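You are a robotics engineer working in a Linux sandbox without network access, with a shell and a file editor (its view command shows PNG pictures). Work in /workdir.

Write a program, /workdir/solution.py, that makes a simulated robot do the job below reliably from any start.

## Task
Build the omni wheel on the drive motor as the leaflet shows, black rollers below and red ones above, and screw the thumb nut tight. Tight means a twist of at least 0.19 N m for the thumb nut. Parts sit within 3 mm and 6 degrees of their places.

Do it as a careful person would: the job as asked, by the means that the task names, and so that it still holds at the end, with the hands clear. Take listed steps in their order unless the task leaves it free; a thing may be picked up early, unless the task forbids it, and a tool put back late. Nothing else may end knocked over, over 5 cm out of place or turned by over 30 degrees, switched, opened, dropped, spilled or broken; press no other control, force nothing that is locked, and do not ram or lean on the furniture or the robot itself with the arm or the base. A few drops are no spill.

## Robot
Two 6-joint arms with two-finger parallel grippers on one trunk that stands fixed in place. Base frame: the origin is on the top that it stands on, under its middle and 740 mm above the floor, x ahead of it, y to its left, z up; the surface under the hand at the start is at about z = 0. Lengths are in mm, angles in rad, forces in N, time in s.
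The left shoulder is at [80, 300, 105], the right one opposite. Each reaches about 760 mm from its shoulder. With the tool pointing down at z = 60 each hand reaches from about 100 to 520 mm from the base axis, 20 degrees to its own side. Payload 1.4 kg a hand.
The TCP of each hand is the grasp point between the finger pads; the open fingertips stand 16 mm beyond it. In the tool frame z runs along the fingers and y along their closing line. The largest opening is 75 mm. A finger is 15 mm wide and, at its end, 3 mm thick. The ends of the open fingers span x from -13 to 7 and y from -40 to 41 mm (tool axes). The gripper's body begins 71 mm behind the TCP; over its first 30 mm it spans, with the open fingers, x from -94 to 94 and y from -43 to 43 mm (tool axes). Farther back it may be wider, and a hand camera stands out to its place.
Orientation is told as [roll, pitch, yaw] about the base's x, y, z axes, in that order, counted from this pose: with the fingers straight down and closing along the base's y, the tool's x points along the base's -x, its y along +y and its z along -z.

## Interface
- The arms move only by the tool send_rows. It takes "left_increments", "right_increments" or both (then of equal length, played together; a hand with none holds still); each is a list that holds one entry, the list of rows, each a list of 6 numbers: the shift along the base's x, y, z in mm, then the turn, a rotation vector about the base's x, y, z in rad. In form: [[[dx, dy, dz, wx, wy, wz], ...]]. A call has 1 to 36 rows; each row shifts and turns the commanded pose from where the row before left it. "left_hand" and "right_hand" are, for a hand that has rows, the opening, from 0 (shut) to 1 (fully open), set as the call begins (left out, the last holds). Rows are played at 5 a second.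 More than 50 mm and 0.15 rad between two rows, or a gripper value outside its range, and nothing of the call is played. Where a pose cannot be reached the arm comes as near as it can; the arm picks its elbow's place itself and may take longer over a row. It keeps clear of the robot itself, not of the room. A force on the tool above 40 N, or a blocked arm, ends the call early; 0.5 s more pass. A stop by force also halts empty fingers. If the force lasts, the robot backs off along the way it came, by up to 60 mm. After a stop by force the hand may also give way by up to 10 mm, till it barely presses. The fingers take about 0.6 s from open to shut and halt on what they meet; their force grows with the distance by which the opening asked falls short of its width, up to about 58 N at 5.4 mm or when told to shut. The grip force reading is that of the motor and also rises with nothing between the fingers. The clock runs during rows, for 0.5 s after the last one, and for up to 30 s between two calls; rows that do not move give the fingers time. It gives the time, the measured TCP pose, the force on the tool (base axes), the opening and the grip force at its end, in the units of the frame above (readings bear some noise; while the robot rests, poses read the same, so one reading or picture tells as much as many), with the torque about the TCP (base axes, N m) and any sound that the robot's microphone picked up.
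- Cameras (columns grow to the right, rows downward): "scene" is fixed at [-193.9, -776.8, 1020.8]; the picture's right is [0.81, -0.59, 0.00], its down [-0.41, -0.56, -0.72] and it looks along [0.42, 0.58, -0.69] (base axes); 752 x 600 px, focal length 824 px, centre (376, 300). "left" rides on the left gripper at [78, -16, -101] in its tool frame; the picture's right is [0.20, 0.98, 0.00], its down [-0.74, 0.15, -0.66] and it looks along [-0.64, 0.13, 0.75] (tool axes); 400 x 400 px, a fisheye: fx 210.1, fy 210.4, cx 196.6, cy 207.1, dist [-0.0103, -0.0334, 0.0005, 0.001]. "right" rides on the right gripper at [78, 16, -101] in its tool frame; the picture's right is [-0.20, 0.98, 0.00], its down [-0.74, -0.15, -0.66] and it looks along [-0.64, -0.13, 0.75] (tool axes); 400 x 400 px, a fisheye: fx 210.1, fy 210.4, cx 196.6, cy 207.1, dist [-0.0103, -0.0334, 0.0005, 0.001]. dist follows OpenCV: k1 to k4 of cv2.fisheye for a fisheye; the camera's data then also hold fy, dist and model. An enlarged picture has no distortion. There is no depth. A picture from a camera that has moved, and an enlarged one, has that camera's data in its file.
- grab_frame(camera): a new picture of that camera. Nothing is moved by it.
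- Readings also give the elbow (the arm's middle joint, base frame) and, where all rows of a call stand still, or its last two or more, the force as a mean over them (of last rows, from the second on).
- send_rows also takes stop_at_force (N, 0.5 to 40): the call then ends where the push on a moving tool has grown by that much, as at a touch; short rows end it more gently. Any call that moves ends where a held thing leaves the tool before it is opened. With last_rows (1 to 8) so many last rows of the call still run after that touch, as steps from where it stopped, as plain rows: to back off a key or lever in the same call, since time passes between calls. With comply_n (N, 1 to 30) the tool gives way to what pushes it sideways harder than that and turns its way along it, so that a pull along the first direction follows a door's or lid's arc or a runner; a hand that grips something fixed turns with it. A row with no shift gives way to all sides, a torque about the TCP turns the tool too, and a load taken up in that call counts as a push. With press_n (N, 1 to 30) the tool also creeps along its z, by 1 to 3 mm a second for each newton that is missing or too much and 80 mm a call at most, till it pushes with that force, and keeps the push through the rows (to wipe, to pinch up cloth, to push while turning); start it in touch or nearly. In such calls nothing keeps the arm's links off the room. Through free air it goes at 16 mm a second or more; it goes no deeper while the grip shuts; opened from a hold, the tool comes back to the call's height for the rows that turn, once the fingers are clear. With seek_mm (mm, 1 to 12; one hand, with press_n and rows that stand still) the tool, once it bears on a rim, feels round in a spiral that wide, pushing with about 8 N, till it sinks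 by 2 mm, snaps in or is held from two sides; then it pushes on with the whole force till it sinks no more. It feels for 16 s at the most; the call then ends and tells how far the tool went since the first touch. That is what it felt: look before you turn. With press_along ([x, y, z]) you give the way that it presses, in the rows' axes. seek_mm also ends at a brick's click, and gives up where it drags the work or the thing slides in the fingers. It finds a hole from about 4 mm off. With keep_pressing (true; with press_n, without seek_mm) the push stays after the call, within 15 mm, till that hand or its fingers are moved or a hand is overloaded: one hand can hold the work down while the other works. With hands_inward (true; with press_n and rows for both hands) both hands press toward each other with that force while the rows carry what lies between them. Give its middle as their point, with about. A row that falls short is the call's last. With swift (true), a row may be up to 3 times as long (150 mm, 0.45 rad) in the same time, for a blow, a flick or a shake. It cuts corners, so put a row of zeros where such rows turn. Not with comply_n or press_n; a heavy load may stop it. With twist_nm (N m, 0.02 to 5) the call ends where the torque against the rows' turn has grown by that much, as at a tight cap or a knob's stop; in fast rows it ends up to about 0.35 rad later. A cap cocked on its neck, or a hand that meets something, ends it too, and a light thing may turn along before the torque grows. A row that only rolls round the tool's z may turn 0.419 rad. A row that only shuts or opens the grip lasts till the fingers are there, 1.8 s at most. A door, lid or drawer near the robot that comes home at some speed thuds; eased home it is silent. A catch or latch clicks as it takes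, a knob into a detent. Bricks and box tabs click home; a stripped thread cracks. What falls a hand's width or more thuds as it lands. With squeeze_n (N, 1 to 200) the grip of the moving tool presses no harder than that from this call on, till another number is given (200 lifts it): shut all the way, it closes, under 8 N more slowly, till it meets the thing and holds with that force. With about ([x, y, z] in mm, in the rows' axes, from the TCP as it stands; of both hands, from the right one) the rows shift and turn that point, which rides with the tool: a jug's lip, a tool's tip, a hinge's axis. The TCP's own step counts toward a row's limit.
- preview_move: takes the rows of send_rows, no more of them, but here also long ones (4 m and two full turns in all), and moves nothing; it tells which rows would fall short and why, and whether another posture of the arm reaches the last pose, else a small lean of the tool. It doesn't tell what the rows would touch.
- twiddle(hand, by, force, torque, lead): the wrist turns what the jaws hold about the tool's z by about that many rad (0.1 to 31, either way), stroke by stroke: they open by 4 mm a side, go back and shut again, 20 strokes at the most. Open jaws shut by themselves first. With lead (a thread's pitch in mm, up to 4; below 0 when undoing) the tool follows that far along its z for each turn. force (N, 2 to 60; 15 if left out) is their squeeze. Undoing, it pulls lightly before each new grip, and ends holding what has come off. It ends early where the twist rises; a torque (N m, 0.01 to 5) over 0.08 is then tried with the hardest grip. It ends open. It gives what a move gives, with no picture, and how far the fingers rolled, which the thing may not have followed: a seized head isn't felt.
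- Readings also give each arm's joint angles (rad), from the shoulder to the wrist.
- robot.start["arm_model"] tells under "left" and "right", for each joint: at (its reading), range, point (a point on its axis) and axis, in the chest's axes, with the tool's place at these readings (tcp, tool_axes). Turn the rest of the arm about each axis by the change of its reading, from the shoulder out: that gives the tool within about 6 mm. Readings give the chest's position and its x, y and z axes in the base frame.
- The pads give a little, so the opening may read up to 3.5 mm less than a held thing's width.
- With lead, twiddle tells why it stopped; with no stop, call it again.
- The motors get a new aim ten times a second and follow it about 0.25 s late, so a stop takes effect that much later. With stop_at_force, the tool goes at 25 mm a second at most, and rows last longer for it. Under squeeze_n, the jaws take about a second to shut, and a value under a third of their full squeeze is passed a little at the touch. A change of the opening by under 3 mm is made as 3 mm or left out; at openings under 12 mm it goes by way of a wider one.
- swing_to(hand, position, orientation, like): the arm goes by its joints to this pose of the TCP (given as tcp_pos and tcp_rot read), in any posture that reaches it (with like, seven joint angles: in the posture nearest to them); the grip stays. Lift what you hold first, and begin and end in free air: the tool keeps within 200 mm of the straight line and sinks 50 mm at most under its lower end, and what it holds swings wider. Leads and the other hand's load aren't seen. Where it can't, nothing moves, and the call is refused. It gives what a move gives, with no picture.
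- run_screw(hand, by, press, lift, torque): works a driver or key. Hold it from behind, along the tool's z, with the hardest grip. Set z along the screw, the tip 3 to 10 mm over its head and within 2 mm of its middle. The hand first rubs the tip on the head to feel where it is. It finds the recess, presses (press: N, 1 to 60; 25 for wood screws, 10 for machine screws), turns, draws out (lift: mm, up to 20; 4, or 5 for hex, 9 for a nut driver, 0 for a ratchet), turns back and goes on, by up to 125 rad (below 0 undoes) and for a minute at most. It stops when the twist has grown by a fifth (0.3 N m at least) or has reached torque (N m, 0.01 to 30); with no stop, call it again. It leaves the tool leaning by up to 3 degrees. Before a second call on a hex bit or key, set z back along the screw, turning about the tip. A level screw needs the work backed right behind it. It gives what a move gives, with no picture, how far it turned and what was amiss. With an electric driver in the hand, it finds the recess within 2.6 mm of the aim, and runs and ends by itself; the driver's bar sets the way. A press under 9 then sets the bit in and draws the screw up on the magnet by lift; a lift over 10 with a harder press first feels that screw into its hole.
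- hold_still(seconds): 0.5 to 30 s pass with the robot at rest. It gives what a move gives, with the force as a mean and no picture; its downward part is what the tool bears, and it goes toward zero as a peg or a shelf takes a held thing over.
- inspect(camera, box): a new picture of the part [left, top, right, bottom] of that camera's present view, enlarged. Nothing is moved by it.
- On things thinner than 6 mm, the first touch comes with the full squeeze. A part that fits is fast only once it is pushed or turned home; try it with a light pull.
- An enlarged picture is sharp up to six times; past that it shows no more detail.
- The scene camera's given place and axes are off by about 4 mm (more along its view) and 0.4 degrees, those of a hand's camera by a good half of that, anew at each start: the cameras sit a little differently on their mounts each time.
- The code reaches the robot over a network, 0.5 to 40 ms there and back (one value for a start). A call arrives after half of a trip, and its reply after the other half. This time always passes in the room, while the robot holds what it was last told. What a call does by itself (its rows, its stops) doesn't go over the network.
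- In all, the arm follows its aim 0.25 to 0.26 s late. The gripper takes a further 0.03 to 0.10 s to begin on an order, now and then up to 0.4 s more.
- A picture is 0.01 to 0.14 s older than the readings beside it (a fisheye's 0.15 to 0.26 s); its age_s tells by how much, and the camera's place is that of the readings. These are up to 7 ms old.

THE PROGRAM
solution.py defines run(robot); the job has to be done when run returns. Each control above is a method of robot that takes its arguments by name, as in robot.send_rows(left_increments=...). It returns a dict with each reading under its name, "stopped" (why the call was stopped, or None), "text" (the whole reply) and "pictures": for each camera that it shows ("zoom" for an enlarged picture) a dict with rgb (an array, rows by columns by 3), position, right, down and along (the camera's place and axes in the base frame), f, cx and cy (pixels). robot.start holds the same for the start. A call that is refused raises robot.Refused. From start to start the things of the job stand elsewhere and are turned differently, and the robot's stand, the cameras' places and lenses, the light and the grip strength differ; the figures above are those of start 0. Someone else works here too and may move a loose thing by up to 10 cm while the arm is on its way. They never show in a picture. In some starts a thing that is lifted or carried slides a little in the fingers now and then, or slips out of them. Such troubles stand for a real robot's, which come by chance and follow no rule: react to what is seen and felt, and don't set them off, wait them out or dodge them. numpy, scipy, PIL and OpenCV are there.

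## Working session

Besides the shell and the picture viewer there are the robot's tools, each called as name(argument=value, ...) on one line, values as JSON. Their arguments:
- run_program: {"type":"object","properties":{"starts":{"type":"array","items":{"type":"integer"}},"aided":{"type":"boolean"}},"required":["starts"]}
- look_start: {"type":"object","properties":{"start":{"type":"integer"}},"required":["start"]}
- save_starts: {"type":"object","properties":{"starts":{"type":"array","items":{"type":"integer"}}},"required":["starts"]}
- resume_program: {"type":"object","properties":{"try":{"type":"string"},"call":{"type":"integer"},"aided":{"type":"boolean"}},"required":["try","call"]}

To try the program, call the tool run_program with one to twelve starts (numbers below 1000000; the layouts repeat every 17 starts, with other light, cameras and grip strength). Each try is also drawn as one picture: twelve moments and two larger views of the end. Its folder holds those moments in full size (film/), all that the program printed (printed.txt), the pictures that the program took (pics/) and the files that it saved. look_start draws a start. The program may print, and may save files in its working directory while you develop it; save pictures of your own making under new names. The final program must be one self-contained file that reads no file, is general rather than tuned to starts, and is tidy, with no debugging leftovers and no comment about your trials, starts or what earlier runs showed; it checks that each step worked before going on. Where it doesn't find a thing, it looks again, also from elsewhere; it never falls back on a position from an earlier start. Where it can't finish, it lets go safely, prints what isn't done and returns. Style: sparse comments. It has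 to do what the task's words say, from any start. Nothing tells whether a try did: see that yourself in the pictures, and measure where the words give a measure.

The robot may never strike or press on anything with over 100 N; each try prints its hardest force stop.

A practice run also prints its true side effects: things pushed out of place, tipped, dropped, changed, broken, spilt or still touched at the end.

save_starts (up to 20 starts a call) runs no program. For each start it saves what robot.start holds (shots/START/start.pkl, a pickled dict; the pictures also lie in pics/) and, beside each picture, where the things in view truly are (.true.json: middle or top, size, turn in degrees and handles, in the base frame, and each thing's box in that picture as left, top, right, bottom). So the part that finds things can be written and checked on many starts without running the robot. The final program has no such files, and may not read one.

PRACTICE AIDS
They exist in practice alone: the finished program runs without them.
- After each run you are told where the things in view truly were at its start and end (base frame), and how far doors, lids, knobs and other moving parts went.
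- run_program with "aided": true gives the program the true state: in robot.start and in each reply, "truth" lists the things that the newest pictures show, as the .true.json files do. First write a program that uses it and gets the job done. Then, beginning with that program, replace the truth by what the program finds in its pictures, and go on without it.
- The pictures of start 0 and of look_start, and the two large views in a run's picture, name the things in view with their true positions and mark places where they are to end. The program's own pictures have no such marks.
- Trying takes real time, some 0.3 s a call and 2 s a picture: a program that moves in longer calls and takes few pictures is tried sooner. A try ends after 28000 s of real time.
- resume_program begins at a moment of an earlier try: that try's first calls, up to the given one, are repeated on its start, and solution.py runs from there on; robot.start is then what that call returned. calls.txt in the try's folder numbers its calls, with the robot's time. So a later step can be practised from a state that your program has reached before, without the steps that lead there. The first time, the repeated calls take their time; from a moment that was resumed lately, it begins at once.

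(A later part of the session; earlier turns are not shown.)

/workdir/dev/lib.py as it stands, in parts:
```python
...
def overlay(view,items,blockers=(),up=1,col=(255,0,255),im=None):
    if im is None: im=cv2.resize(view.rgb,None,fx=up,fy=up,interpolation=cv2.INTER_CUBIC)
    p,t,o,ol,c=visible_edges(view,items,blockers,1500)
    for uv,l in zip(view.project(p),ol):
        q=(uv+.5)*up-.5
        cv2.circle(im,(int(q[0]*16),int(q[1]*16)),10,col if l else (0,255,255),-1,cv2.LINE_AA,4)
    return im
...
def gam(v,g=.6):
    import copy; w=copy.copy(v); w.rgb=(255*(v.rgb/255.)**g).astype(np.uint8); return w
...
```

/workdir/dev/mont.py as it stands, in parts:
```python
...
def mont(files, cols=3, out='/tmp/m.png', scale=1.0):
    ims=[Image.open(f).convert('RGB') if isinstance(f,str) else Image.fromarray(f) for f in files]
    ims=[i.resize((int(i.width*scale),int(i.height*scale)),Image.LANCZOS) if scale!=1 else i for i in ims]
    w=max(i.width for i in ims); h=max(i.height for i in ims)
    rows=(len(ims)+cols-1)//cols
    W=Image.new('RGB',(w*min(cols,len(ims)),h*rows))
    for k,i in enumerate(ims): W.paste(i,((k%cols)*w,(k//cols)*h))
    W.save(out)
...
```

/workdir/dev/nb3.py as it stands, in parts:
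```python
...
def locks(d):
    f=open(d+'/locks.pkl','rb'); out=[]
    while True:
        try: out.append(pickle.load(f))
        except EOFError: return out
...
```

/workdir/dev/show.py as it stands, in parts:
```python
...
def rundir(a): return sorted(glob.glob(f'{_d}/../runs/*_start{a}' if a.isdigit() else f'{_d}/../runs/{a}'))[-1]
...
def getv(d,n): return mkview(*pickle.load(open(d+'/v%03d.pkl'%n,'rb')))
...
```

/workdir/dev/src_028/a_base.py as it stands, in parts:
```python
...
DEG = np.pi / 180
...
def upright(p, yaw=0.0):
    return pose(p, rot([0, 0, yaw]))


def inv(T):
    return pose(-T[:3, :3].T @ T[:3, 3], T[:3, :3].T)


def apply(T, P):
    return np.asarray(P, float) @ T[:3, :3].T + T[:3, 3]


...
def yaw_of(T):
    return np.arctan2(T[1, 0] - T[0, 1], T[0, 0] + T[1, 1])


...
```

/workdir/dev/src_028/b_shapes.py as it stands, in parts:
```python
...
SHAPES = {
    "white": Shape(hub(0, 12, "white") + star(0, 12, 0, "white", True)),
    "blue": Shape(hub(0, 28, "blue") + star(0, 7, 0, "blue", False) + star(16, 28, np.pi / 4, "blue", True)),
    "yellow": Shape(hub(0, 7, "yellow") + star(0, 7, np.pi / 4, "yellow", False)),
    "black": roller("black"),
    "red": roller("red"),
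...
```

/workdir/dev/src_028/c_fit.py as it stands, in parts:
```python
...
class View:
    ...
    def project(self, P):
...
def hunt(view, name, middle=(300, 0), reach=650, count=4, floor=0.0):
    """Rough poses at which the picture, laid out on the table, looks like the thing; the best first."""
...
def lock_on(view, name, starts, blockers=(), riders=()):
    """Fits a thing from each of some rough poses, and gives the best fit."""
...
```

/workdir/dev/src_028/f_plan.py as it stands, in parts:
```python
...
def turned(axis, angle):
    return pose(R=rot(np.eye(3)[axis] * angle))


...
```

```bash
cd /workdir; grep -v '^  mv' runs/028_start148/log.txt | cut -c1-200 | awk '/INJECT drop red/{f=1} f' | head -120
```

```text
INJECT drop red [-1.7 15.9  0. ]
SETBACK injected drop
  fit [224] rack s 0.92 n 453 d [ 0.   0.   0.1  0.  -0.1  0. ]
  fit [224] rack s 0.92 n 453 d [ 0. -0. -0. -0.  0. -0.]
search scene rack rough [ 382.5 -260. ] merit 0.92 453 at [ 383.6 -259.3    0.2] -> [ 383.6 -259.3    0. ] 72.51 0.76
  fit [224] black s 0.27 n 159 d [-0.4  0.5 -0.4 -0.1  0.  -0.3]
  fit [224] red s 0.17 n 158 d [-0.4  0.7 -0.4 -0.2  0.1 -0.3]
seat -45 -75 black 0.27
  fit [224] black s 0.30 n 160 d [-0.6  0.6 -0.3 -0.5  0.2 -0.3]
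  fit [224] red s 0.19 n 159 d [-0.6  0.7 -0.3 -0.6  0.2 -0.4]
seat -45 -25 black 0.30
  fit [224] black s 0.29 n 162 d [-0.7  0.6 -0.3 -0.4  0.1 -0.1]
  fit [224] red s 0.19 n 160 d [-0.6  0.7 -0.3 -0.5  0.2 -0.4]
seat -45 25 black 0.29
  fit [224] black s 0.30 n 161 d [-0.5  0.6 -0.2 -0.5  0.2  0. ]
  fit [224] red s 0.19 n 161 d [-0.6  0.7 -0.2 -0.8  0.3 -0.2]
seat -45 75 black 0.30
  fit [224] black s 0.25 n 132 d [-0.5  0.9 -0.2  1.2 -0.4  0.6]
  fit [224] red s 0.17 n 132 d [-0.5  0.8 -0.4 -0.   0.  -0. ]
seat 45 -75 black 0.25
  fit [224] black s 0.24 n 133 d [-0.6  0.7 -0.3 -0.1  0.   0.1]
  fit [224] red s 0.17 n 133 d [-0.6  0.8 -0.4 -0.2  0.1  0. ]
seat 45 -25 black 0.24
  fit [224] black s 0.21 n 135 d [-0.2 -0.1 -0.1  1.7 -0.5 -0.9]
  fit [224] red s 0.21 n 133 d [-0.7  1.1 -0.2  0.9 -0.2  0.5]
seat 45 25 red 0.21
  fit [224] black s 0.28 n 136 d [-0.1  0.7 -0.   0.6 -0.2 -0.7]
  fit [224] red s 0.19 n 133 d [ 0.3  0.6  0.  -0.3  0.1 -0.1]
seat 45 75 black 0.28
  fit [224] red s 0.68 n 179 d [-0.2  0.1  0.6 -0.4  0.6  0.1]
  fit [224] red s 0.68 n 179 d [-0.   0.   0.1 -0.1 -0.   0. ]
askew red 0.68 179 [51.3 28.5 22.2] -37.09 34.61
  fit [225] red s 0.25 n 189 d [ 0.1 -0.  -0.3 -0.2  0.2 -1.1]
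  fit [225] red s 0.27 n 193 d [ 0.4  0.1 -0.6 -1.7  1.6 -1. ]
search scene red rough [ 372.5 -205. ] merit 0.27 193 at [ 374.3 -203.3   14.2] -> [ 374.3 -203.3   14. ] 48.79 6.13
  fit [226] red s 0.00 n 0 d [0. 0. 0. 0. 0. 0.]
  fit [226] red s 0.00 n 0 d [0. 0. 0. 0. 0. 0.]
search scene red rough [345. -15.] merit 0.00 0 at [345. -15.  14.] -> [345. -15.  14.] 105.00 0.00
  fit [227] red s 0.73 n 66 d [ 0.1 -0.  -0.2 -0.1 -0.2 -0.1]
  fit [227] red s 0.78 n 61 d [ 0.  -0.  -0.1 -0.1 -0.1 -0. ]
search scene red rough [445.   5.] merit 0.47 61 at [447.2   4.4  14.4] -> [447.2   4.4  14. ] 98.23 1.26
  fit [228] yellow s 0.92 n 522 d [-0.2 -0.1  0.5 -0.   0.   0. ]
  fit [228] yellow s 0.92 n 521 d [ 0.  0. -0. -0. -0. -0.]
search scene yellow rough [480. 245.] merit 0.92 521 at [479.4 244.3  16.4] -> [479.4 244.3  16.4] 82.40 0.49
  fit [229] nut s 0.84 n 156 d [ 0.1  0.  -0.2 -0.1 -0.3  0.1]
  fit [229] nut s 0.84 n 156 d [ 0.1  0.  -0.2 -0.1 -0.2  0.1]
search scene nut rough [507.5 105. ] merit 0.84 156 at [503.8 103.3   5.6] -> [503.8 103.3   0. ] -0.55 1.07
doubts {'white': 0.0, 'black': 0.0, 'blue': 0.0, 'red': 9.0, 'yellow': -0.34, 'nut': -0.26, 'motor': 0.0, 'rack': 0.08}
  fit [231] rack s 0.79 n 352 d [ 2.1 -4.8 -2.8 -0.4 -0.2 -0.2]
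  fit [231] rack s 0.78 n 352 d [ 0.1 -0.2 -0.2 -0.  -0.  -0. ]
search left rack rough [ 402.5 -265. ] merit 0.78 352 at [ 393.8 -248.6   10.6] -> [ 391.  -243.6    0. ] 74.77 0.83
  fit [231] black s 0.18 n 104 d [ 0.3 -0.   0.3  0.1 -0.1  0.5]
  fit [231] red s 0.11 n 105 d [-0.  -0.1  0.1  0.1 -0.   0. ]
seat -45 -75 black 0.18
  fit [231] black s 0.24 n 115 d [ 0.6  0.5 -0.4 -0.2  0.1  0.5]
  fit [231] red s 0.11 n 115 d [ 0.4  0.6 -0.5 -0.4  0.1 -0.2]
seat -45 -25 black 0.24
  fit [231] black s 0.19 n 126 d [-0.6  0.2 -0.6 -0.4  0.1 -1.4]
  fit [231] red s 0.12 n 128 d [ 0.4  0.5 -0.5 -0.4  0.1 -0.2]
seat -45 25 black 0.19
  fit [231] black s 0.19 n 143 d [-0.7  0.  -0.3 -0.2  0.  -1.4]
  fit [231] red s 0.10 n 142 d [ 0.   0.2 -0.3 -0.4  0.1  0.2]
seat -45 75 black 0.19
  fit [231] black s 0.13 n 105 d [ 1.2  1.5 -1.   0.4 -0.1  0.5]
  fit [231] red s 0.00 n 107 d [ 0.  0. -0.  0. -0.  0.]
seat 45 -75 black 0.13
  fit [231] black s 0.14 n 114 d [ 2.   1.2  0.  -0.2 -0.   1. ]
  fit [231] red s 0.04 n 115 d [-0.4 -0.  -0.3  0.2 -0.  -0.2]
seat 45 -25 black 0.14
  fit [231] black s 0.21 n 124 d [ 0.9 -0.1  0.8  1.7 -0.5  0.2]
  fit [231] red s 0.24 n 122 d [-0.2 -0.3  0.2  0.2 -0.1 -0.2]
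seat 45 25 red 0.24
  fit [231] black s 0.23 n 142 d [ 0.4  0.4 -0.6  0.6 -0.1  2.1]
  fit [231] red s 0.10 n 140 d [-0.3 -0.1 -0.1  0.  -0.   0.3]
seat 45 75 black 0.23
  fit [231] red s 0.68 n 125 d [-0.3  0.7  0.6  0.8  3.6 -1.9]
  fit [231] red s 0.67 n 125 d [-1.2  2.   1.3  0.   1.1 -0.6]
askew red 0.67 125 [39.2 17.9 18. ] 80.77 1.63
  fit [231] red s 0.37 n 120 d [-2.9  3.4  2.4  1.5  1.  -1.9]
  fit [231] red s 0.36 n 119 d [-1.4  1.8  1.4  1.8  0.6 -0.2]
askew red 0.36 119 [95.7 11.8 18.7] 48.36 13.21
  fit [231] red s 0.38 n 129 d [-0.3  0.4  0.5 -0.2 -0.4 -0.7]
  fit [231] red s 0.39 n 128 d [ 2.4 -3.9 -2.8 -0.9  2.2 -1.6]
askew red 0.39 128 [118.2  22.5  25.1] -26.11 15.31
  fit [232] red s 0.65 n 192 d [-1.8  3.   1.9  0.8  0.3 -0.9]
  fit [232] red s 0.65 n 192 d [-0.5  0.9  0.5  0.3  0.1 -0.2]
search left red rough [ 395. -225.] merit 0.65 192 at [ 385.  -203.3   29.2] -> [ 380.6 -196.    14. ] 153.97 1.86
doubts {'white': 0.0, 'black': 0.0, 'blue': 0.0, 'red': -0.07, 'yellow': -0.34, 'nut': -0.26, 'motor': 0.0, 'rack': 0.08}
SURVEY 6s motor [349.7   4.2] 61.21 ('leaflet', array([ 674., -137.,    0.]), -84) ('rack', array([ 384., -259.,    0.]), 73) ('yellow', array([479., 244.,  16.]), 82) ('nut', array([504., 103.,   0.]
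ADD red call 412 t 585.60 cpu 109.75
PLAN red 6.54 right pitch 15.00 [-4.5  0.   9.1] [-33.1 -32.  116.5]
  fit [233] red s 0.35 n 102 d [ 1.9 -1.2 -7.8  0.4  4.6 13.5]
  fit [233] red s 0.49 n 106 d [-3.1  4.5  5.  -0.9  6.9  5.1]
  fit [233] red s 0.30 n 109 d [-12.3   7.5  19.    5.5   5.8  -0.3]
  fit [233] red s 0.26 n 116 d [-5.4  3.6  8.4  2.8  3.4 -0.1]
  fit [233] red s 0.62 n 112 d [-0.1  0.2  0.4 -0.9  0.5  0.1]
  fit [233] red s 0.63 n 111 d [-0.   0.1 -0.  -0.7  0.2  0.8]
  fit [233] red s 0.60 n 110 d [ 0.2 -0.1 -0.2  2.1  0.   0.7]
  fit [233] red s 0.66 n 98 d [-0.5  0.2  0.5 -0.   1.2 -0.7]
spot red 0.63 111 [-14.8  -1.1   6.6   1.2  20.2  42.8]
SETBACK the red lies elsewhere
ADD red call 418 t 607.30 cpu 115.47
PLAN red 7.02 right pitch 10.00 [-3.7  0.   9.5] [-33.1 -32.  116.5]
  fit [234] red s 0.65 n 108 d [-5.9  2.4 10.5  1.1 -1.  10. ]
  fit [234] red s 0.69 n 109 d [ 0.   0.  -0.   0.5 -0.4  0.6]
spot red 0.69 109 [-0.1  3.7  9.1 -1.3  0.4 32.5]
SETBACK the red lies elsewhere
ADD red call 423 t 619.60 cpu 119.68
PLAN red 7.48 right pitch 15.00 [-4.5  0.   9.1] [-33.1 -32.  116.5]
  fit [235] red s 0.68 n 105 d [-0.   0.3 -0.4  1.  -0.4  2.3]
  fit [235] red s 0.64 n 110 d [-0.1 -0.1  0.5  1.5 -0.5 -1. ]
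  fit [235] red s 0.65 n 109 d [-0.1  0.   0.2  1.1 -1.2  0.9]
  fit [235] red s 0.65 n 109 d [-0.1  0.   0.2  1.3 -1.   0.7]
  fit [235] red s 0.64 n 109 d [-0.2 -0.2  0.6  1.4 -0.3 -0.1]
  fit [235] red s 0.64 n 110 d [-0.2 -0.1  0.3  2.2 -0.5  0.7]
  fit [235] red s 0.64 n 107 d [-0.2  0.1  0.2  1.4 -1.2  1.6]
  fit [235] red s 0.64 n 111 d [ 0.2  0.  -0.3  0.6 -0.4  0.1]
spot red 0.65 109 [ 0.2  0.8 11.1  3.5 -3.6 12.2]
  fit [236] red s 0.36 n 181 d [ 0.3  0.  -0.9  0.7  1.3 -0.3]
  fit [236] red s 0.41 n 196 d [ 0.1 -0.1 -0.4  2.5 -2.6  0.8]
```

```bash
cd /workdir/dev; cat show.py; python3 show.py 028_start148 224 231 232 233 234 235 236 237 2>&1 | tail -3
```

```text
from lib import *
import sys,glob
def rundir(a): return sorted(glob.glob(f'{_d}/../runs/*_start{a}' if a.isdigit() else f'{_d}/../runs/{a}'))[-1]
import lib; _d=os.path.dirname(os.path.abspath(lib.__file__))
def fits(d):
    f=open(d+'/fits.pkl','rb'); out=[]
    while True:
        try: out.append(pickle.load(f))
        except EOFError: return out
SH=dict(SHAPES,FINGER=FINGER,PALM=PALM,LINK=LINK,SHEET=SHEET,FITTINGS=FITTINGS)
def getv(d,n): return mkview(*pickle.load(open(d+'/v%03d.pkl'%n,'rb')))
if __name__=='__main__':
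    d=rundir(sys.argv[1]); F=fits(d); ims=[]
    for a in sys.argv[2:]:
        raw=a.endswith('r'); n=int(a.rstrip('r')); v=gam(getv(d,n),.8); im=v.rgb.copy(); last={}
        for ns,parts,T0,prior,bl,reaches,T,sc in F:
            if n in ns and not raw: last[(parts[0][0],tuple((T[:3,3]/25).round()))]=(parts,T,bl)
        for k,(parts,T,bl) in enumerate(last.values()):
            overlay(v,[(SH[s],T@L) for s,L in parts],[(SH[s],L) for s,L in bl],im=im,col=[(255,0,255),(255,120,0),(0,160,0)][k%3])
        cv2.putText(im,str(n),(4,16),0,.55,(255,0,0),2); ims.append(cv2.resize(im,(int(400*im.shape[1]/im.shape[0]),400))[:,:500])
    mont(ims,min(4,len(ims)))
```

View /tmp/m.png

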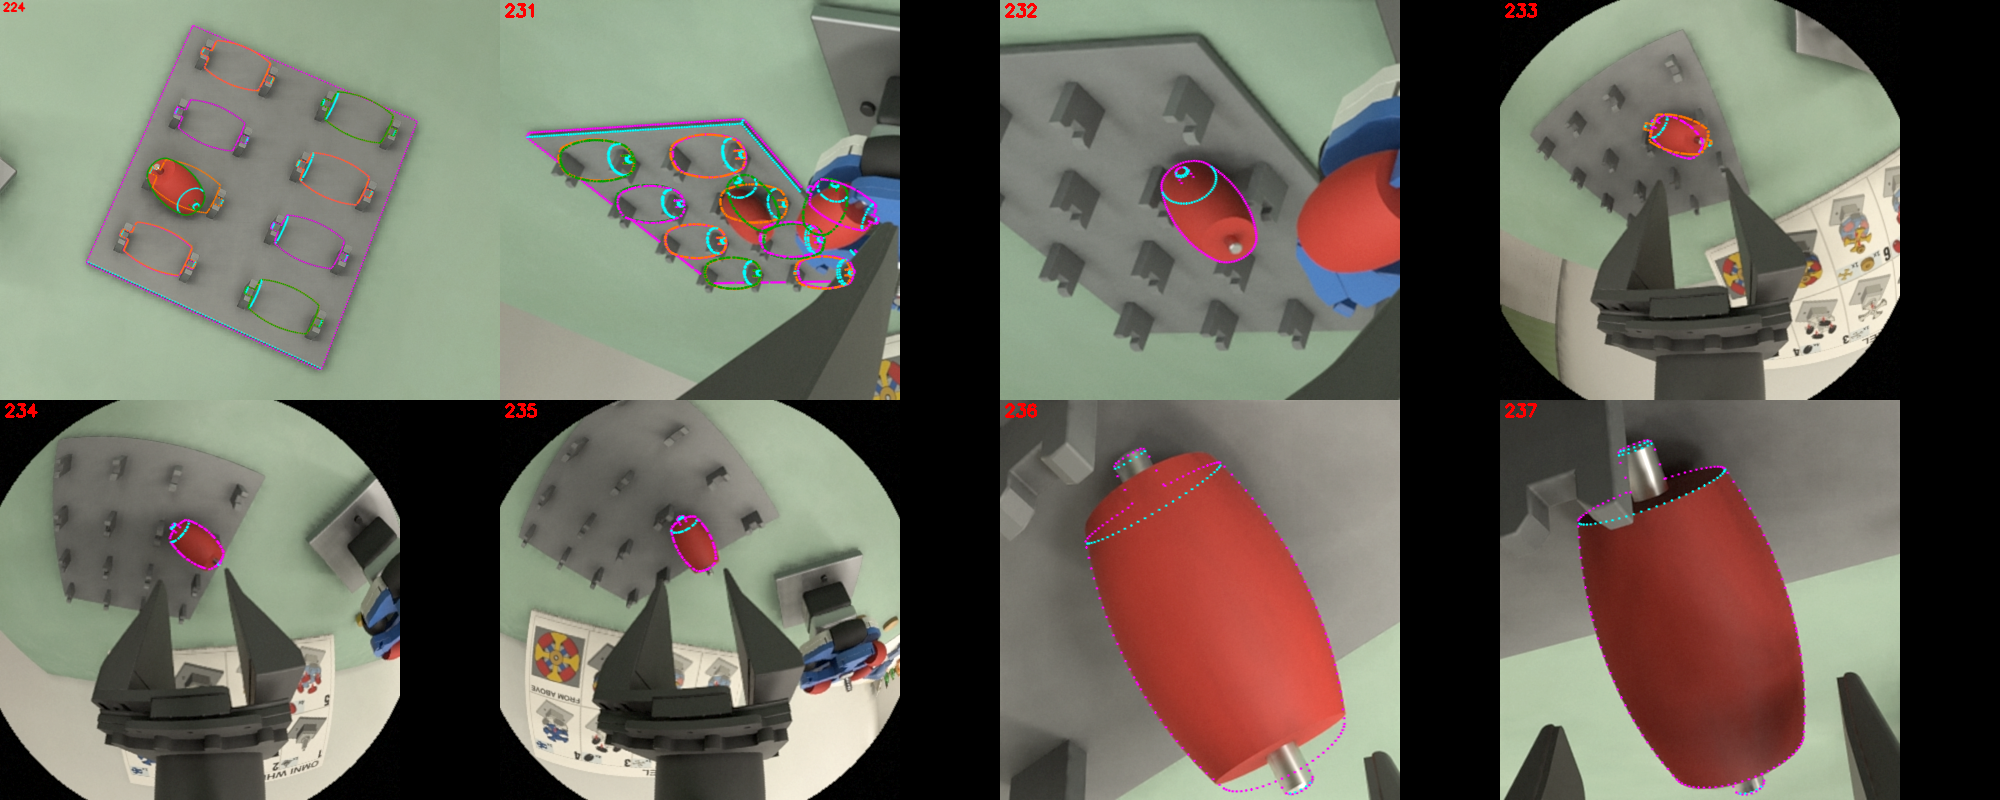

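```bash
cd /workdir; for r in 021 022 023 024 026 027 028; do echo "== $r"; for d in runs/${r}_start*; do grep -H -E 'left the tool|turned in the fingers' $d/printed.txt | sed 's/runs\///; s/\/printed.txt:Setback://; s/; the commanded.*//' ; done; done; echo; for s in 028_start135 028_start140; do grep -v '^  mv\|^  fit' runs/$s/log.txt | grep -B6 'left the tool' | cut -c1-150; done; cat dev/p5.py; cat dev/t5.py dev/t6.py dev/t9.py
```

```text
== 021
== 022
== 023
023_start103 stopped in row 7 (left hand): the held thing left the tool
== 024
024_start129 stopped in row 5 (right hand): the held thing left the tool
== 026
== 027
== 028
028_start135 stopped in row 6 (left hand): the held thing left the tool
028_start140 stopped in row 6 (left hand): the held thing left the tool

spot white 0.69 623 [11.9  9.6  2.1  1.2  0.6  1.7]
pick 0 [ 13.    9.2 -32.6   0.9   0.5   2.1]
pick 1 [ -1.6  -2.2 -19.9   0.1   0.3  -0.5]
pick 2 [-0.1 -1.8  1.  -0.3 -0.  -0.1]
pick 3 [-0.4  0.1  1.1  0.2  0.2 -0.1]
gap 32.00 55.90
SETBACK stopped in row 6 (left hand): the held thing left the tool; the commanded pose is now the measured one
pick 1 [  0.8   3.2 -12.6   0.2   0.1  -0. ]
pick 2 [-3.   1.2  2.7  0.1 -0.  -0.2]
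pick 3 [-0.4 -2.1  2.  -0.2 -0.8 -0.4]
pick 4 [-1.1  1.7 -0.2  1.  -0.6 -0.5]
pick 5 [ 0.8 -0.9  0.3  0.4 -1.1 -0.5]
gap 25.90 17.30
SETBACK stopped in row 6 (left hand): the held thing left the tool; the commanded pose is now the measured one
# plans from the surveyed poses of earlier runs, jittered
from lib import *
import sys,glob
exec(open('p4.py').read().split('for s in map')[0])
rng=np.random.default_rng(1)
for a_ in sys.argv[2:]:
  d=glob.glob('../runs/'+a_)[0]; s=int(a_.split('start')[1])%17
  f=sorted(glob.glob(d+'/survey*.pkl'),key=lambda x:int(x.split('survey')[-1][:-4]))[0]
  M,th=pickle.load(open(f,'rb'))
  for k in range(int(sys.argv[1])):
    r=R(); r.start=startof(s); w=Work(r); t0=time.time()
    J=lambda: pose(np.r_[rng.normal(0,8*(k>0),2),0]); Jr=J()
    w.motor=J()@M; w.things=[Thing(n,(Jr if n in('rack','black','red') else J() if n!='mast' else I4)@T,n in ROLLERS) for n,T in th]
    for a in w.arms: a.q=a.aloft(-25,320); a.T=a.chain.forward(a.q)
    out=[]; again=0
    while w.due():
        n=w.due(); p=w.next_plan(n,w.free_seats(n))
        if p.seat is None:
            out.append(n+'>TABLE'+('' if p.arm else '!!!')); again+=1
            if p.arm: w.things.remove(p.thing)
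            if again>2 or not p.arm: w.wheel.append(Thing(n,w.free_seats(n)[0]))
            else:
                P=np.concatenate([apply(T,sh.skin(8)) for sh,T in w.parts()]); S=np.array([(x,y,14*(n in ROLLERS)) for x in range(120,481,30) for y in range(-300,301,30)])
                S=S[cKDTree(P).query(S)[0]>(47 if n in ROLLERS else 80)]; w.things.append(Thing(n,upright(S[(norm(S-[250,0,0])+rng.uniform(0,60,len(S))).argmin()],rng.uniform(0,3))))
            continue
        w.arm=a=p.arm; G=p.thing.T@p.turn@p.tool; again=0
        c1=clr([t.part for t in w.group(p.thing)],G,OPENING[n][0])
        w.things.remove(p.thing)
        w.wheel.append(Thing(n,p.seat))
        out.append('%s%s%.0f/%.0f'%(n[:2],a.side[0].upper(),np.arcsin(-p.tool[2,0])/DEG,p.cost)+('[c%.0f]'%c1[1] if c1[1]<16 else ''))
    print(a_[-3:],s,*out,'%.0fs'%(time.time()-t0),flush=True)
# askew rollers in the saved rack zooms
from show import *
import lib
def log(*a):
    if a[0]=='askew': print('     ',*[np.round(x,2) if not isinstance(x,str) else x for x in a])
lib.log=log
ims=[]
for a in sys.argv[1:]:
    d=rundir(a); L=[]; f=open(d+'/locks.pkl','rb')
    while True:
        try: L.append(pickle.load(f))
        except EOFError: break
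    seen={}
    for n,name,starts,bl,riders,T,sc in L:
        if name=='rack' and not riders and sc>0.5:
            v=getv(d,n); key=(v.fixed,tuple((v.eye/40).round()))
            seen[key]=(n,T,sc)
    for n,T,sc in list(seen.values())[:4]:
        v=getv(d,n); stand=upright(T[:3,3]*[1,1,0],yaw_of(T)); v.T=stand@inv(T)@v.T
        print(a,n,v.fixed,round(sc,2)); t=time.time()
        F=racked_rollers(v,stand,{'black':4,'red':4})
        print('   ',{k:[(round(f.merit,2),apply(inv(stand),f.T[:3,3]).round().tolist()) for f in x if f.merit<1 ] for k,x in F.items()},[len(x) for x in F.values()],round(time.time()-t,1))
        im=gam(v,.7).rgb.copy(); overlay(v,[(SHAPES[k],f.T) for k,x in F.items() for f in x] or [(SHAPES['rack'],stand)],im=im)
        cv2.putText(im,'%s %d'%(a[-3:],n),(4,16),0,.55,(255,0,0),2); ims.append(cv2.resize(im,(400,400)))
mont(ims,4)
from show import *
exec(open('p4.py').read().split('for s in map')[0])
for a,n,name in (('027_start140',691,'red'),('027_start136',589,'black'),('027_start142',567,'black'),('027_start103',367,'red')):
    d=rundir(a); f=open(d+'/locks.pkl','rb')
    while True:
        try: x=pickle.load(f)
        except EOFError: break
        if x[0]==n and x[1]=='rack': T=x[5]
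    M,th=pickle.load(open(sorted(glob.glob(d+'/survey*.pkl'),key=lambda x:int(x.split('survey')[-1][:-4]))[-1],'rb'))
    v=getv(d,n); stand=upright(grounded(v,T[:3,3],0),yaw_of(T)); v.T=stand@inv(T)@v.T
    F=racked_rollers(v,stand,{'black':4,'red':4})
    r=R(); r.start=startof(int(a.split('start')[1])%17); w=Work(r); w.motor=M
    w.things=[Thing(k,T) for k,T in th if k not in('rack','black','red')]+[Thing('rack',stand)]+[Thing(k,f.T) for k,x in F.items() for f in x]
    for b in w.arms: b.q=b.aloft(-25,320); b.T=b.chain.forward(b.q)
    for g in (41,):
        t0=time.time()
        p=min((w.choose(name,None,x) for x in (name,"ends")),key=lambda p:p.cost); print(p.way,end=" ")
        print(a,g,round(p.cost,1),p.arm and (p.arm.side,round(np.arcsin(-p.tool[2,0])/DEG),p.tool[:3,3].round(),rotvec(p.turn[:3,:3]).round(2),w.room(w.group(p.thing)).around(p.thing.T@p.turn@p.tool,g)),round(time.time()-t0))
# replay look_over on the recorded pictures of a first survey
from show import *
exec(open('p4.py').read().split('for s in map')[0])
import lib
for a in sys.argv[1:]:
    d=rundir(a); r=R(); r.start=startof(int(a.split('start')[1])%17); w=Work(r)
    M,th=pickle.load(open(sorted(glob.glob(d+'/survey*.pkl'),key=lambda x:int(x.split('survey')[-1][:-4]))[0],'rb'))
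    V=[getv(d,n) for n in range(40)]; S=[v for v in V if v.fixed]; whole=[v for v in S if v.f[0]<900][1]; Z=[v for v in S if v.f[0]>900]
    w.things+=[Thing(n,T) for n,T in th if n=='leaflet']
    for b in w.arms: b.q=b.aloft(-25,320); b.T=b.chain.forward(b.q)
    class C:
        name='scene'
        def whole(s): return whole
        def zoom(s,P,m):
            import copy; return copy.copy(min(Z,key=lambda z:norm(z.project(P.mean(0))-z.size/2)))
    doubts={n:9. for n in STEPS}|{'motor':9.,'rack':.3}
    w.look_over(C(),doubts); print(a,{k:round(float(v),2) for k,v in doubts.items()},[(t.name,t.racked) for t in w.things if t.name in('rack','red','black')])
```

```bash
cd /workdir/dev; cat > t10.py <<'EOF'
# many-start fits of an askew roller in a saved rack zoom
from show import *
ims=[]
for a,n,name in (('028_start148',224,'red'),('028_start148',231,'red')):
    d=rundir(a); f=open(d+'/locks.pkl','rb')
    while True:
        try: x=pickle.load(f)
        except EOFError: break
        if x[0]==n and x[1]=='rack': T=x[5]
    v=getv(d,n); stand=upright(T[:3,3]*[1,1,0],yaw_of(T)); v.T=stand@inv(T)@v.T
    rough=hunt(v,name,stand[:3,3],150,8,8)[0]; print(apply(inv(stand),rough[:3,3]),yaw_of(inv(stand)@rough)/DEG)
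    res=[]
    for yaw in range(0,180,30):
        for tilt in (0,.45,-.45):
            S=rough@turned(2,yaw*DEG)@turned(1,tilt); t=time.time()
            F=lock_on(v,name,[S]); L=inv(stand)@F.T; ax=L[:3,0]*np.sign(L[0,0])
            res.append((F.merit,yaw,tilt,L[:3,3].round(1),ax.round(2),F.T,time.time()-t))
    res.sort(key=lambda r:-r[0])
    for r in res[:9]: print(round(r[0],2),*r[1:5],round(r[6],2))
    uv=v.project(rough[:3,3]).astype(int)
    for r in (None,res[0],res[3]):
        im=gam(v,.7).rgb.copy()
        if r: overlay(v,[(SHAPES[name],r[5])],im=im)
        ims.append(cv2.resize(im[uv[1]-70:uv[1]+70,uv[0]-70:uv[0]+70],(420,420),interpolation=cv2.INTER_CUBIC))
mont(ims,3)
EOF
python3 t10.py; grep -v '^  mv\|^  fit' ../runs/028_start142/log.txt | awk '/INJECT drop black/{f=1} f' | grep -E 'askew|spot|SETBACK|PLAN|pick|search.*black' | cut -c1-170 | head -70
```

```text
[51.09 29.2  22.  ] -27.514348469852987
0.85 30 -0.45 [51.  29.4 24. ] [ 0.7  -0.01  0.72] 0.02
0.84 0 -0.45 [51.  29.3 23.8] [ 0.7  -0.01  0.72] 0.02
0.67 0 0.45 [51.3 28.5 22.1] [ 0.65 -0.51 -0.57] 0.02
0.67 150 -0.45 [51.3 28.5 22.1] [ 0.65 -0.51 -0.56] 0.02
0.51 30 0 [50.8 28.  20.4] [ 0.91 -0.41 -0.03] 0.02
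0.49 150 0.45 [50.8 27.4 19.2] [ 0.94 -0.25  0.24] 0.02
0.45 150 0 [50.9 27.8 19.8] [ 0.92 -0.39 -0.06] 0.02
0.44 0 0 [50.9 27.7 19.8] [ 0.92 -0.38 -0.07] 0.02
0.44 30 0.45 [50.8 28.  20.6] [ 0.93 -0.35 -0.09] 0.02
[46.72 28.26 22.  ] 60.226196706283986
0.82 120 0.45 [47. 27. 24.] [ 0.7  -0.    0.71] 0.02
0.69 60 0 [39.9 18.6 18.5] [ 0.16  0.99 -0.02] 0.02
0.68 0 0 [41.6 20.4 19.9] [ 0.18  0.98 -0.01] 0.02
0.67 90 0.45 [33.6 12.1 13.3] [ 0.66 -0.27  0.7 ] 0.02
0.67 30 0 [41.1 19.8 19.4] [ 0.17  0.98 -0.01] 0.02
0.66 0 0.45 [31.   9.3 11.1] [ 0.25 -0.86  0.44] 0.02
0.63 30 0.45 [31.3  9.5 11.4] [ 0.24 -0.85  0.46] 0.02
0.63 60 0.45 [30.6  8.8 10.7] [ 0.26 -0.88  0.41] 0.02
0.63 30 -0.45 [45.7 24.6 23.2] [0.2  0.98 0.02] 0.02
SETBACK injected drop
search scene black rough [-200.   50.] merit 0.34 192 at [-198.7   52.2   13.8] -> [-198.7   52.2   14. ] 117.69 6.90
search scene black rough [ 207.5 -195. ] merit 0.33 189 at [ 208.3 -194.8   14.2] -> [ 208.3 -194.8   14. ] 131.78 13.80
search scene black rough [ -87.5 -267.5] merit 0.20 193 at [ -88.  -258.4   13.7] -> [ -88.  -258.4   14. ] 92.37 7.54
search scene black rough [ -92.5 -235. ] merit 0.27 143 at [ -93.2 -232.1   13.8] -> [ -93.2 -232.1   14. ] 21.46 1.46
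askew black 0.58 83 [ 77.1 -97.8  24.4] -38.92 30.88
askew black 0.28 135 [-13.9  78.8  27.5] 29.91 22.71
askew black 0.75 94 [-55.8 -84.1  15.2] -103.61 6.10
askew black 0.62 85 [  74.  -107.1   20.4] -19.02 29.46
askew black 0.53 95 [-21.1 -56.6  20. ] -87.63 7.49
askew black 0.38 86 [  23.3 -147.7   20.8] 20.57 21.15
askew black 0.44 95 [-18.9 -23.1  22.6] -67.83 19.27
PLAN black 3.11 right pitch 25.00 [-6.   0.   8.2] [ -0.  -46.   88.5]
spot rack 0.78 558 [-6.9  0.2 -0.  -0.3  2.4 -1.5]
pick 0 [ -4.6  -0.1 -35.8   0.1   2.6  -1.2]
pick 1 [  0.4  -0.  -22.8  -0.2   0.7  -0.5]
pick 2 [ 1.4  0.7  0.9  0.   0.1 -0.4]
pick 3 [-0.7 -0.3  0.8 -0.2  0.6 -0.3]
spot motor 0.79 562 [-7.   1.4 -0.4  0.8  1.4 -0.6]
PLAN black 1.51 right pitch 5.00 [-2.9  0.   9.8] [46.   0.  88.5]
spot rack 0.73 485 [ 4.5  3.9  0.7 -0.4  0.7  0.1]
SETBACK the black is out of sight
search scene black rough [-200.    52.5] merit 0.33 194 at [-198.7   52.2   13.8] -> [-198.7   52.2   14. ] 117.48 6.60
search scene black rough [ 207.5 -200. ] merit 0.33 187 at [ 206.2 -196.3   13.9] -> [ 206.2 -196.3   14. ] 130.95 15.09
search scene black rough [ -87.5 -267.5] merit 0.18 200 at [ -89.4 -260.9   13.6] -> [ -89.4 -260.9   14. ] 107.53 4.78
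askew black 0.55 76 [ 74.9 -88.3  22.4] -7.81 2.11
askew black 0.40 125 [-21.7  75.3  21.5] 40.96 18.31
askew black 0.70 95 [-53.  -81.3  17.1] 79.16 5.06
askew black 0.34 85 [  26.6 -143.6   24.1] 27.09 21.34
askew black 0.41 99 [-20.4 -22.1  21.7] -125.25 16.13
askew black 0.53 93 [  79.1 -108.9   18.9] 60.73 6.12
askew black 0.57 99 [-18.6 -61.1  22.3] -113.95 25.77
askew black 0.39 108 [66.  24.4 21.6] -132.81 21.09
search left black rough [ 402.5 -215. ] merit 0.61 179 at [ 408.  -224.8    2.2] -> [ 411.4 -230.4   14. ] 169.25 2.14
PLAN black 3.38 right pitch 25.00 [-6.   0.   8.2] [46.   0.  88.5]
spot black 0.67 116 [ -16.    43.1    6.     4.3    1.9 -123.7]
SETBACK the black lies elsewhere
PLAN black 13.99 right pitch 10.00 [ 4.8  0.  10.2] [46.   0.  88.5]
spot black 0.65 101 [-3.9 -3.2  4.1  1.7 -0.9 16. ]
SETBACK the black lies elsewhere
PLAN black 5.15 right pitch 0.00 [-2.  0. 10.] [46.   0.  88.5]
spot black 0.65 105 [-3.2 -0.7 10.3 -4.6  2.3  5.2]
pick 0 [ -4.3   0.3 -20.9   3.5  -1.1   6.7]
SETBACK the black is out of sight
search scene black rough [-200.    52.5] merit 0.34 192 at [-198.7   52.3   13.8] -> [-198.7   52.3   14. ] 117.16 5.94
search scene black rough [ 210. -200.] merit 0.32 185 at [ 209.  -196.4   14. ] -> [ 209.  -196.4   14. ] 131.55 14.26
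search scene black rough [ -87.5 -267.5] merit 0.19 195 at [ -87.9 -258.6   13.6] -> [ -87.9 -258.6   14. ] 92.40 4.37
PLAN black 1.64 right pitch 5.00 [-2.9  0.   9.8] [46.   0.  88.5]
spot rack 0.82 605 [-0.5 -0.1 -0.6 -0.5  0.9 -0.9]
SETBACK the black is out of sight
search scene black rough [-200.   50.] merit 0.34 192 at [-198.7   52.3   13.8] -> [-198.7   52.3   14. ] 117.46 5.09
search scene black rough [ 207.5 -197.5] merit 0.33 188 at [ 207.7 -195.9   14.1] -> [ 207.7 -195.9   14. ] 131.17 14.83
search scene black rough [ -87.5 -267.5] merit 0.19 194 at [ -88.  -258.3   13.6] -> [ -88.  -258.3   14. ] 92.58 6.18
PLAN black 4.92 right pitch 10.00 [-3.7  0.   9.5] [46.   0.  88.5]
spot rack 0.77 597 [ 2.2 -5.9 -0.5  0.1  1.5 -1. ]
pick 0 [  1.2  -1.3 -32.5   4.2   0.9 -15.9]
SETBACK the black is out of sight
search scene black rough [-200.   50.] merit 0.34 194 at [-198.7   52.2   13.8] -> [-198.7   52.2   14. ] 117.46 4.86
search scene black rough [ 207.5 -197.5] merit 0.33 186 at [ 207.6 -195.    14.2] -> [ 207.6 -195.    14. ] 131.60 14.04
search scene black rough [ -87.5 -267.5] merit 0.19 195 at [ -89.9 -259.8   13.5] -> [ -89.9 -259.8   14. ] 107.71 2.51
PLAN black 4.20 right pitch 35.00 [-7.4  0.   7. ] [46.   0.  88.5]
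spot rack 0.75 594 [-2.5 -4.1  1.5 -0.5  2.7 -0.4]
pick 0 [ -3.1  -0.1 -35.   25.8   0.7  -9.9]
pick 1 [  0.7   4.4 -21.6   9.1  -1.7  -1.5]
pick 2 [ -2.1   8.9 -17.9   2.8  -0.8   1.6]
pick 3 [ -2.9   9.1 -17.5   2.6  -0.9   1.8]
SETBACK the black is out of sight
search scene black rough [-200.   50.] merit 0.34 194 at [-198.7   52.2   13.8] -> [-198.7   52.2   14. ] 117.69 7.30
search scene black rough [ 207.5 -192.5] merit 0.32 186 at [ 210.5 -195.1   14.2] -> [ 210.5 -195.1   14. ] 132.23 13.14
search scene black rough [ -87.5 -267.5] merit 0.20 192 at [ -87.9 -258.5   13.6] -> [ -87.9 -258.5   14. ] 92.51 6.86
```

View /tmp/m.png

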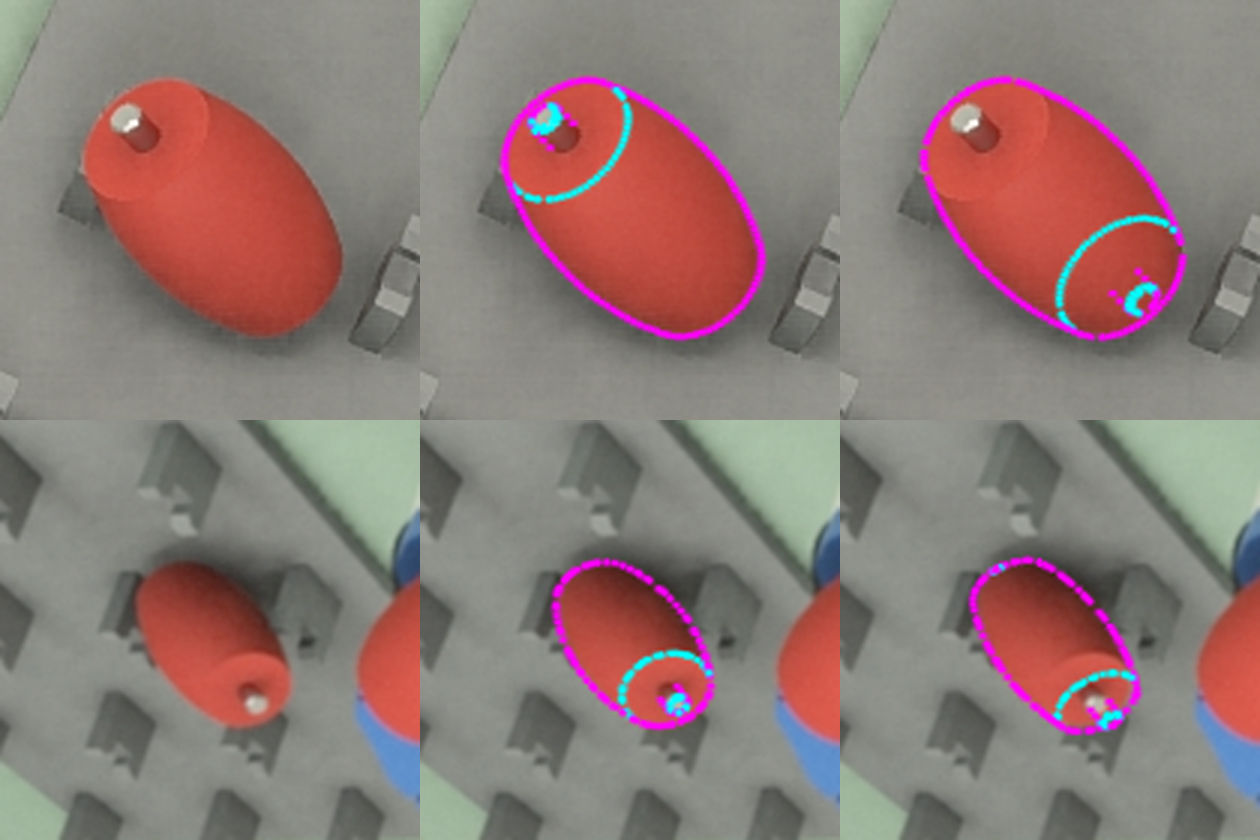

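```bash
cd /workdir/dev; grep -v '^  mv' ../runs/028_start142/log.txt | awk '/INJECT drop black/{f=1} f' | grep -B14 'out of sight' | grep -E 'fit|SETB|spot|pick' | cut -c1-120 | head -64
```

```text
  fit [178, 179] white s 0.67 n 484 d [-0.1  0.  -0.1  0.1  0.2 -0.1]
  fit [180, 181] motor s 0.73 n 702 d [-0.7 -0.4 -0.4 -0.1 -0.   0.3]
  fit [180, 181] black s 0.84 n 294 d [ 0.6 -0.2  0.1  0.2  0.2 -0.1]
  fit [182] rack s 0.73 n 491 d [-0.  0. -0. -0. -0.  0.]
  fit [182] rack s 0.73 n 485 d [-0.  0.  0. -0. -0.  0.]
spot rack 0.73 485 [ 4.5  3.9  0.7 -0.4  0.7  0.1]
  fit [183] black s 0.08 n 185 d [ 0.5  1.  -1.1  0.3  0.5  2.2]
  fit [183] black s 0.13 n 185 d [ 0.1 -0.  -0.3  1.9 -0.8 -0.1]
  fit [183] black s 0.14 n 185 d [ 0.1 -0.1 -0.3  1.1 -0.6 -0.4]
  fit [183] black s 0.14 n 185 d [ 0.  -0.  -0.1  0.5 -0.2 -0.1]
SETBACK the black is out of sight
  fit [213] black s 0.73 n 20 d [ 1.4 -0.   0.8  0.1 -0.5 -0.1]
  fit [213] black s 0.84 n 14 d [ 2.6  0.4  1.6  0.2 -0.4 -5.4]
  fit [213] black s 0.64 n 100 d [-1.4 -0.8  3.9 -0.5  0.4  1.8]
  fit [213] black s 0.66 n 105 d [-0.5 -0.4  1.4  0.5 -0.1  1.1]
spot black 0.65 105 [-3.2 -0.7 10.3 -4.6  2.3  5.2]
  fit [214] black s 0.33 n 183 d [-0.3 -0.5  0.6 -3.4 -2.4  0.6]
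  fit [214] black s 0.41 n 195 d [-0.  -0.2 -0.2  2.8  1.9  0.3]
  fit [214] black s 0.42 n 194 d [ 0.   0.  -0.1  0.1 -0.1  0. ]
  fit [214] black s 0.42 n 194 d [-0.  0.  0. -0.  0.  0.]
pick 0 [ -4.3   0.3 -20.9   3.5  -1.1   6.7]
  fit [215] black s 0.38 n 181 d [ 0.4  0.  -0.7  1.  -0.1  0.4]
  fit [215] black s 0.38 n 185 d [ 0.2  0.3 -0.4 -0.1  0.2  0.3]
  fit [215] black s 0.39 n 187 d [-0.1 -0.1  0.1  0.   0.8  0.1]
  fit [215] black s 0.38 n 186 d [ 0.   0.1 -0.1 -0.  -0.2  0. ]
SETBACK the black is out of sight
  fit [241] nut s 0.89 n 149 d [-2.3 -1.2  1.9 -0.2  0.3  1.1]
  fit [241] nut s 0.90 n 149 d [-0.  -0.   0.   0.  -0.   1.1]
  fit [242] rack s 0.81 n 606 d [-0.  -0.  -0.  -0.1  0.1  0.1]
  fit [242] rack s 0.82 n 605 d [-0.  0. -0.  0.  0. -0.]
spot rack 0.82 605 [-0.5 -0.1 -0.6 -0.5  0.9 -0.9]
  fit [243] black s 0.18 n 194 d [-1.1  1.9  1.6 -1.3 -0.3 -3.8]
  fit [243] black s 0.20 n 192 d [ 0.1  0.   0.1  0.2 -0.6 -0.4]
  fit [243] black s 0.21 n 193 d [ 0.   0.1  0.1  0.1 -0.6 -0.2]
  fit [243] black s 0.21 n 193 d [-0.2 -0.3 -0.6 -0.3 -0.4  0.1]
SETBACK the black is out of sight
  fit [270] rack s 0.77 n 596 d [ 0.1  0.   0.   0.  -0.  -0.1]
  fit [270] rack s 0.77 n 597 d [ 0. -0.  0.  0.  0.  0.]
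spot rack 0.77 597 [ 2.2 -5.9 -0.5  0.1  1.5 -1. ]
  fit [271] black s 0.16 n 185 d [-0.8 -0.8  0.7 -1.5 -0.9  0.7]
  fit [271] black s 0.41 n 162 d [-0.1 -0.1  0.6  0.8 -0.9 -0.5]
  fit [271] black s 0.40 n 162 d [ 0.1  0.1 -0.1  0.2 -0.7 -0. ]
  fit [271] black s 0.41 n 161 d [-0.  -0.   0.1  0.  -0.4  0. ]
pick 0 [  1.2  -1.3 -32.5   4.2   0.9 -15.9]
  fit [272] black s 0.35 n 185 d [ 1.1  1.7 -1.   1.1 -0.2 -2.7]
  fit [272] black s 0.38 n 186 d [ 0.2  0.1 -0.3 -0.7 -1.5 -0.2]
  fit [272] black s 0.36 n 185 d [-0.   0.   0.3  0.3 -0.9 -0. ]
  fit [272] black s 0.35 n 185 d [ 0.   0.1  0.2  0.5 -0.2  0. ]
SETBACK the black is out of sight
  fit [302] black s 0.40 n 196 d [ 0.9  1.9  0.  -0.3  0.3  0. ]
  fit [302] black s 0.40 n 197 d [ 0.   0.1 -0.   0.1  0.2 -0. ]
  fit [302] black s 0.40 n 197 d [ 0.   0.1  0.1 -0.   0.3  0.1]
  fit [302] black s 0.41 n 195 d [-0.4 -0.9 -0.2 -0.1 -0.  -0.8]
pick 2 [ -2.1   8.9 -17.9   2.8  -0.8   1.6]
  fit [303] black s 0.42 n 197 d [ 0.   0.2  0.2 -0.2  0.3  0.1]
  fit [303] black s 0.43 n 195 d [ 0.   0.1 -0.1  0.1 -1.  -0.7]
  fit [303] black s 0.43 n 195 d [-0.  -0.   0.   0.1  0.7  0.5]
  fit [303] black s 0.42 n 195 d [-0.4 -0.9 -0.2  0.4  0.4 -0.2]
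pick 3 [ -2.9   9.1 -17.5   2.6  -0.9   1.8]
  fit [304] black s 0.37 n 197 d [-0.2 -0.  -0.1 -0.1  0.5 -0.2]
  fit [304] black s 0.39 n 195 d [-0.1 -0.1 -0.1  0.5  1.1  0.3]
  fit [304] black s 0.38 n 195 d [-0.  -0.1 -0.  -0.4 -1.2 -0.9]
  fit [304] black s 0.38 n 197 d [-0.3 -0.7 -0.2  0.3  0.3 -0.1]
SETBACK the black is out of sight
```

```bash
cd /workdir/dev; python3 show.py 028_start142 182 183 214 215 242 243 271 302 2>&1 | tail -3; grep -v '^  mv' ../runs/028_start142/log.txt | awk '/INJECT drop black/{f=1} f' | grep -E 'rack|^seat|doubts' | cut -c1-150 | head -50
```

```text
  fit [128] rack s 0.26 n 514 d [ 1.4  0.3 -1.4 -0.   0.1 -0. ]
  fit [128] rack s 0.26 n 514 d [ 0.  -0.1 -0.2 -0.   0.1 -0. ]
search scene rack rough [882.5 272.5] merit 0.26 514 at [886.7 284.8   0.2] -> [886.7 284.8   0. ] -0.32 0.39
  fit [129] rack s 0.25 n 513 d [-0.6  0.7  0.3 -0.   0.1 -0. ]
  fit [129] rack s 0.25 n 512 d [-0.3  0.1  0.1 -0.   0.1 -0. ]
search scene rack rough [882.5 250. ] merit 0.25 512 at [886.6 263.3   0.2] -> [886.6 263.3   0. ] -0.43 0.34
  fit [130] rack s 0.17 n 478 d [ 0.6 -0.6 -0.8 -0.1  0.1  0. ]
  fit [130] rack s 0.17 n 478 d [ 0.2 -0.2 -0.3 -0.   0.1 -0. ]
search scene rack rough [  0. 305.] merit 0.17 478 at [  3.8 303.6   0.3] -> [  3.8 303.6   0. ] -0.13 0.55
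doubts {'white': 0.0, 'black': 9.0, 'blue': -0.28, 'red': 9.0, 'yellow': -0.3, 'nut': 9.0, 'motor': 0.0, 'rack': 0.3}
  fit [145] rack s 0.66 n 410 d [ 0.5 -1.2 -1.  -0.2 -0.1  0.1]
  fit [145] rack s 0.64 n 412 d [ 2.4 -4.9 -4.2 -0.8 -0.4  0.5]
search left rack rough [ 317.5 -145. ] merit 0.64 412 at [ 318.1 -144.8   -3.1] -> [ 319.1 -146.8    0. ] 86.42 1.42
seat -45 -75 black 0.44
seat -45 -25 red 0.77
seat -45 25 black 0.24
seat -45 75 red 0.74
seat 45 -75 red 0.66
seat 45 -25 black 0.76
seat 45 25 red 0.81
seat 45 75 black 0.20
doubts {'white': 0.0, 'black': -0.17, 'blue': -0.28, 'red': -0.66, 'yellow': -0.3, 'nut': 9.0, 'motor': 0.0, 'rack': 0.0}
doubts {'white': 0.0, 'black': -0.17, 'blue': -0.28, 'red': -0.66, 'yellow': -0.3, 'nut': 9.0, 'motor': 0.0, 'rack': 0.0}
doubts {'white': 0.0, 'black': -0.17, 'blue': -0.28, 'red': -0.66, 'yellow': -0.3, 'nut': -0.31, 'motor': 0.0, 'rack': 0.0}
SURVEY 8s motor [352.1  45.4] 174.35 ('leaflet', array([632., -43.,   0.]), -92) ('blue', array([450., 471.,  -1.]), 6) ('yellow', array([430., 202., 
  fit [155] rack s 0.78 n 557 d [ 0.  -0.2  0.1 -0.  -0.1 -0. ]
  fit [155] rack s 0.78 n 558 d [ 0.  0.  0.  0.  0. -0.]
spot rack 0.78 558 [-6.9  0.2 -0.  -0.3  2.4 -1.5]
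  fit [182] rack s 0.73 n 491 d [-0.  0. -0. -0. -0.  0.]
  fit [182] rack s 0.73 n 485 d [-0.  0.  0. -0. -0.  0.]
spot rack 0.73 485 [ 4.5  3.9  0.7 -0.4  0.7  0.1]
  fit [185] rack s 0.25 n 514 d [-0.2  2.6  0.1 -0.   0.1 -0.1]
  fit [185] rack s 0.25 n 522 d [-0.3  1.1  0.1 -0.   0.1 -0. ]
search scene rack rough [882.5 275. ] merit 0.25 522 at [887.1 288.9   0.1] -> [887.1 288.9   0. ] -0.33 0.27
  fit [186] rack s 0.17 n 478 d [ 0.6 -0.6 -0.9 -0.1  0.1  0. ]
  fit [186] rack s 0.17 n 478 d [ 0.2 -0.2 -0.3 -0.   0.1 -0. ]
search scene rack rough [  0. 305.] merit 0.17 478 at [  3.8 303.6   0.3] -> [  3.8 303.6   0. ] -0.13 0.55
  fit [187] rack s 0.23 n 511 d [-1.6  0.   1.2  0.   0.1  0. ]
  fit [187] rack s 0.23 n 511 d [-0.4  0.   0.2  0.   0.1 -0. ]
search scene rack rough [882.5 212.5] merit 0.23 511 at [886.6 212.6   0.1] -> [886.6 212.6   0. ] -0.36 0.25
doubts {'white': 0.0, 'black': 9.0, 'blue': -0.28, 'red': 9.0, 'yellow': -0.29, 'nut': 9.0, 'motor': 0.0, 'rack': 0.3}
  fit [200] rack s 0.64 n 407 d [ 2.6 -5.3 -4.5 -0.8 -0.4  0.5]
  fit [200] rack s 0.64 n 406 d [ 0.1 -0.4 -0.3 -0.1 -0.   0.1]
search left rack rough [ 317.5 -145. ] merit 0.64 406 at [ 317.3 -145.5   -3. ] -> [ 318.3 -147.4    0. ] 86.09 1.35
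seat -45 -75 black 0.42
seat -45 -25 red 0.79
seat -45 25 black 0.21
seat -45 75 red 0.78
seat 45 -75 red 0.65
seat 45 -25 black 0.23
```

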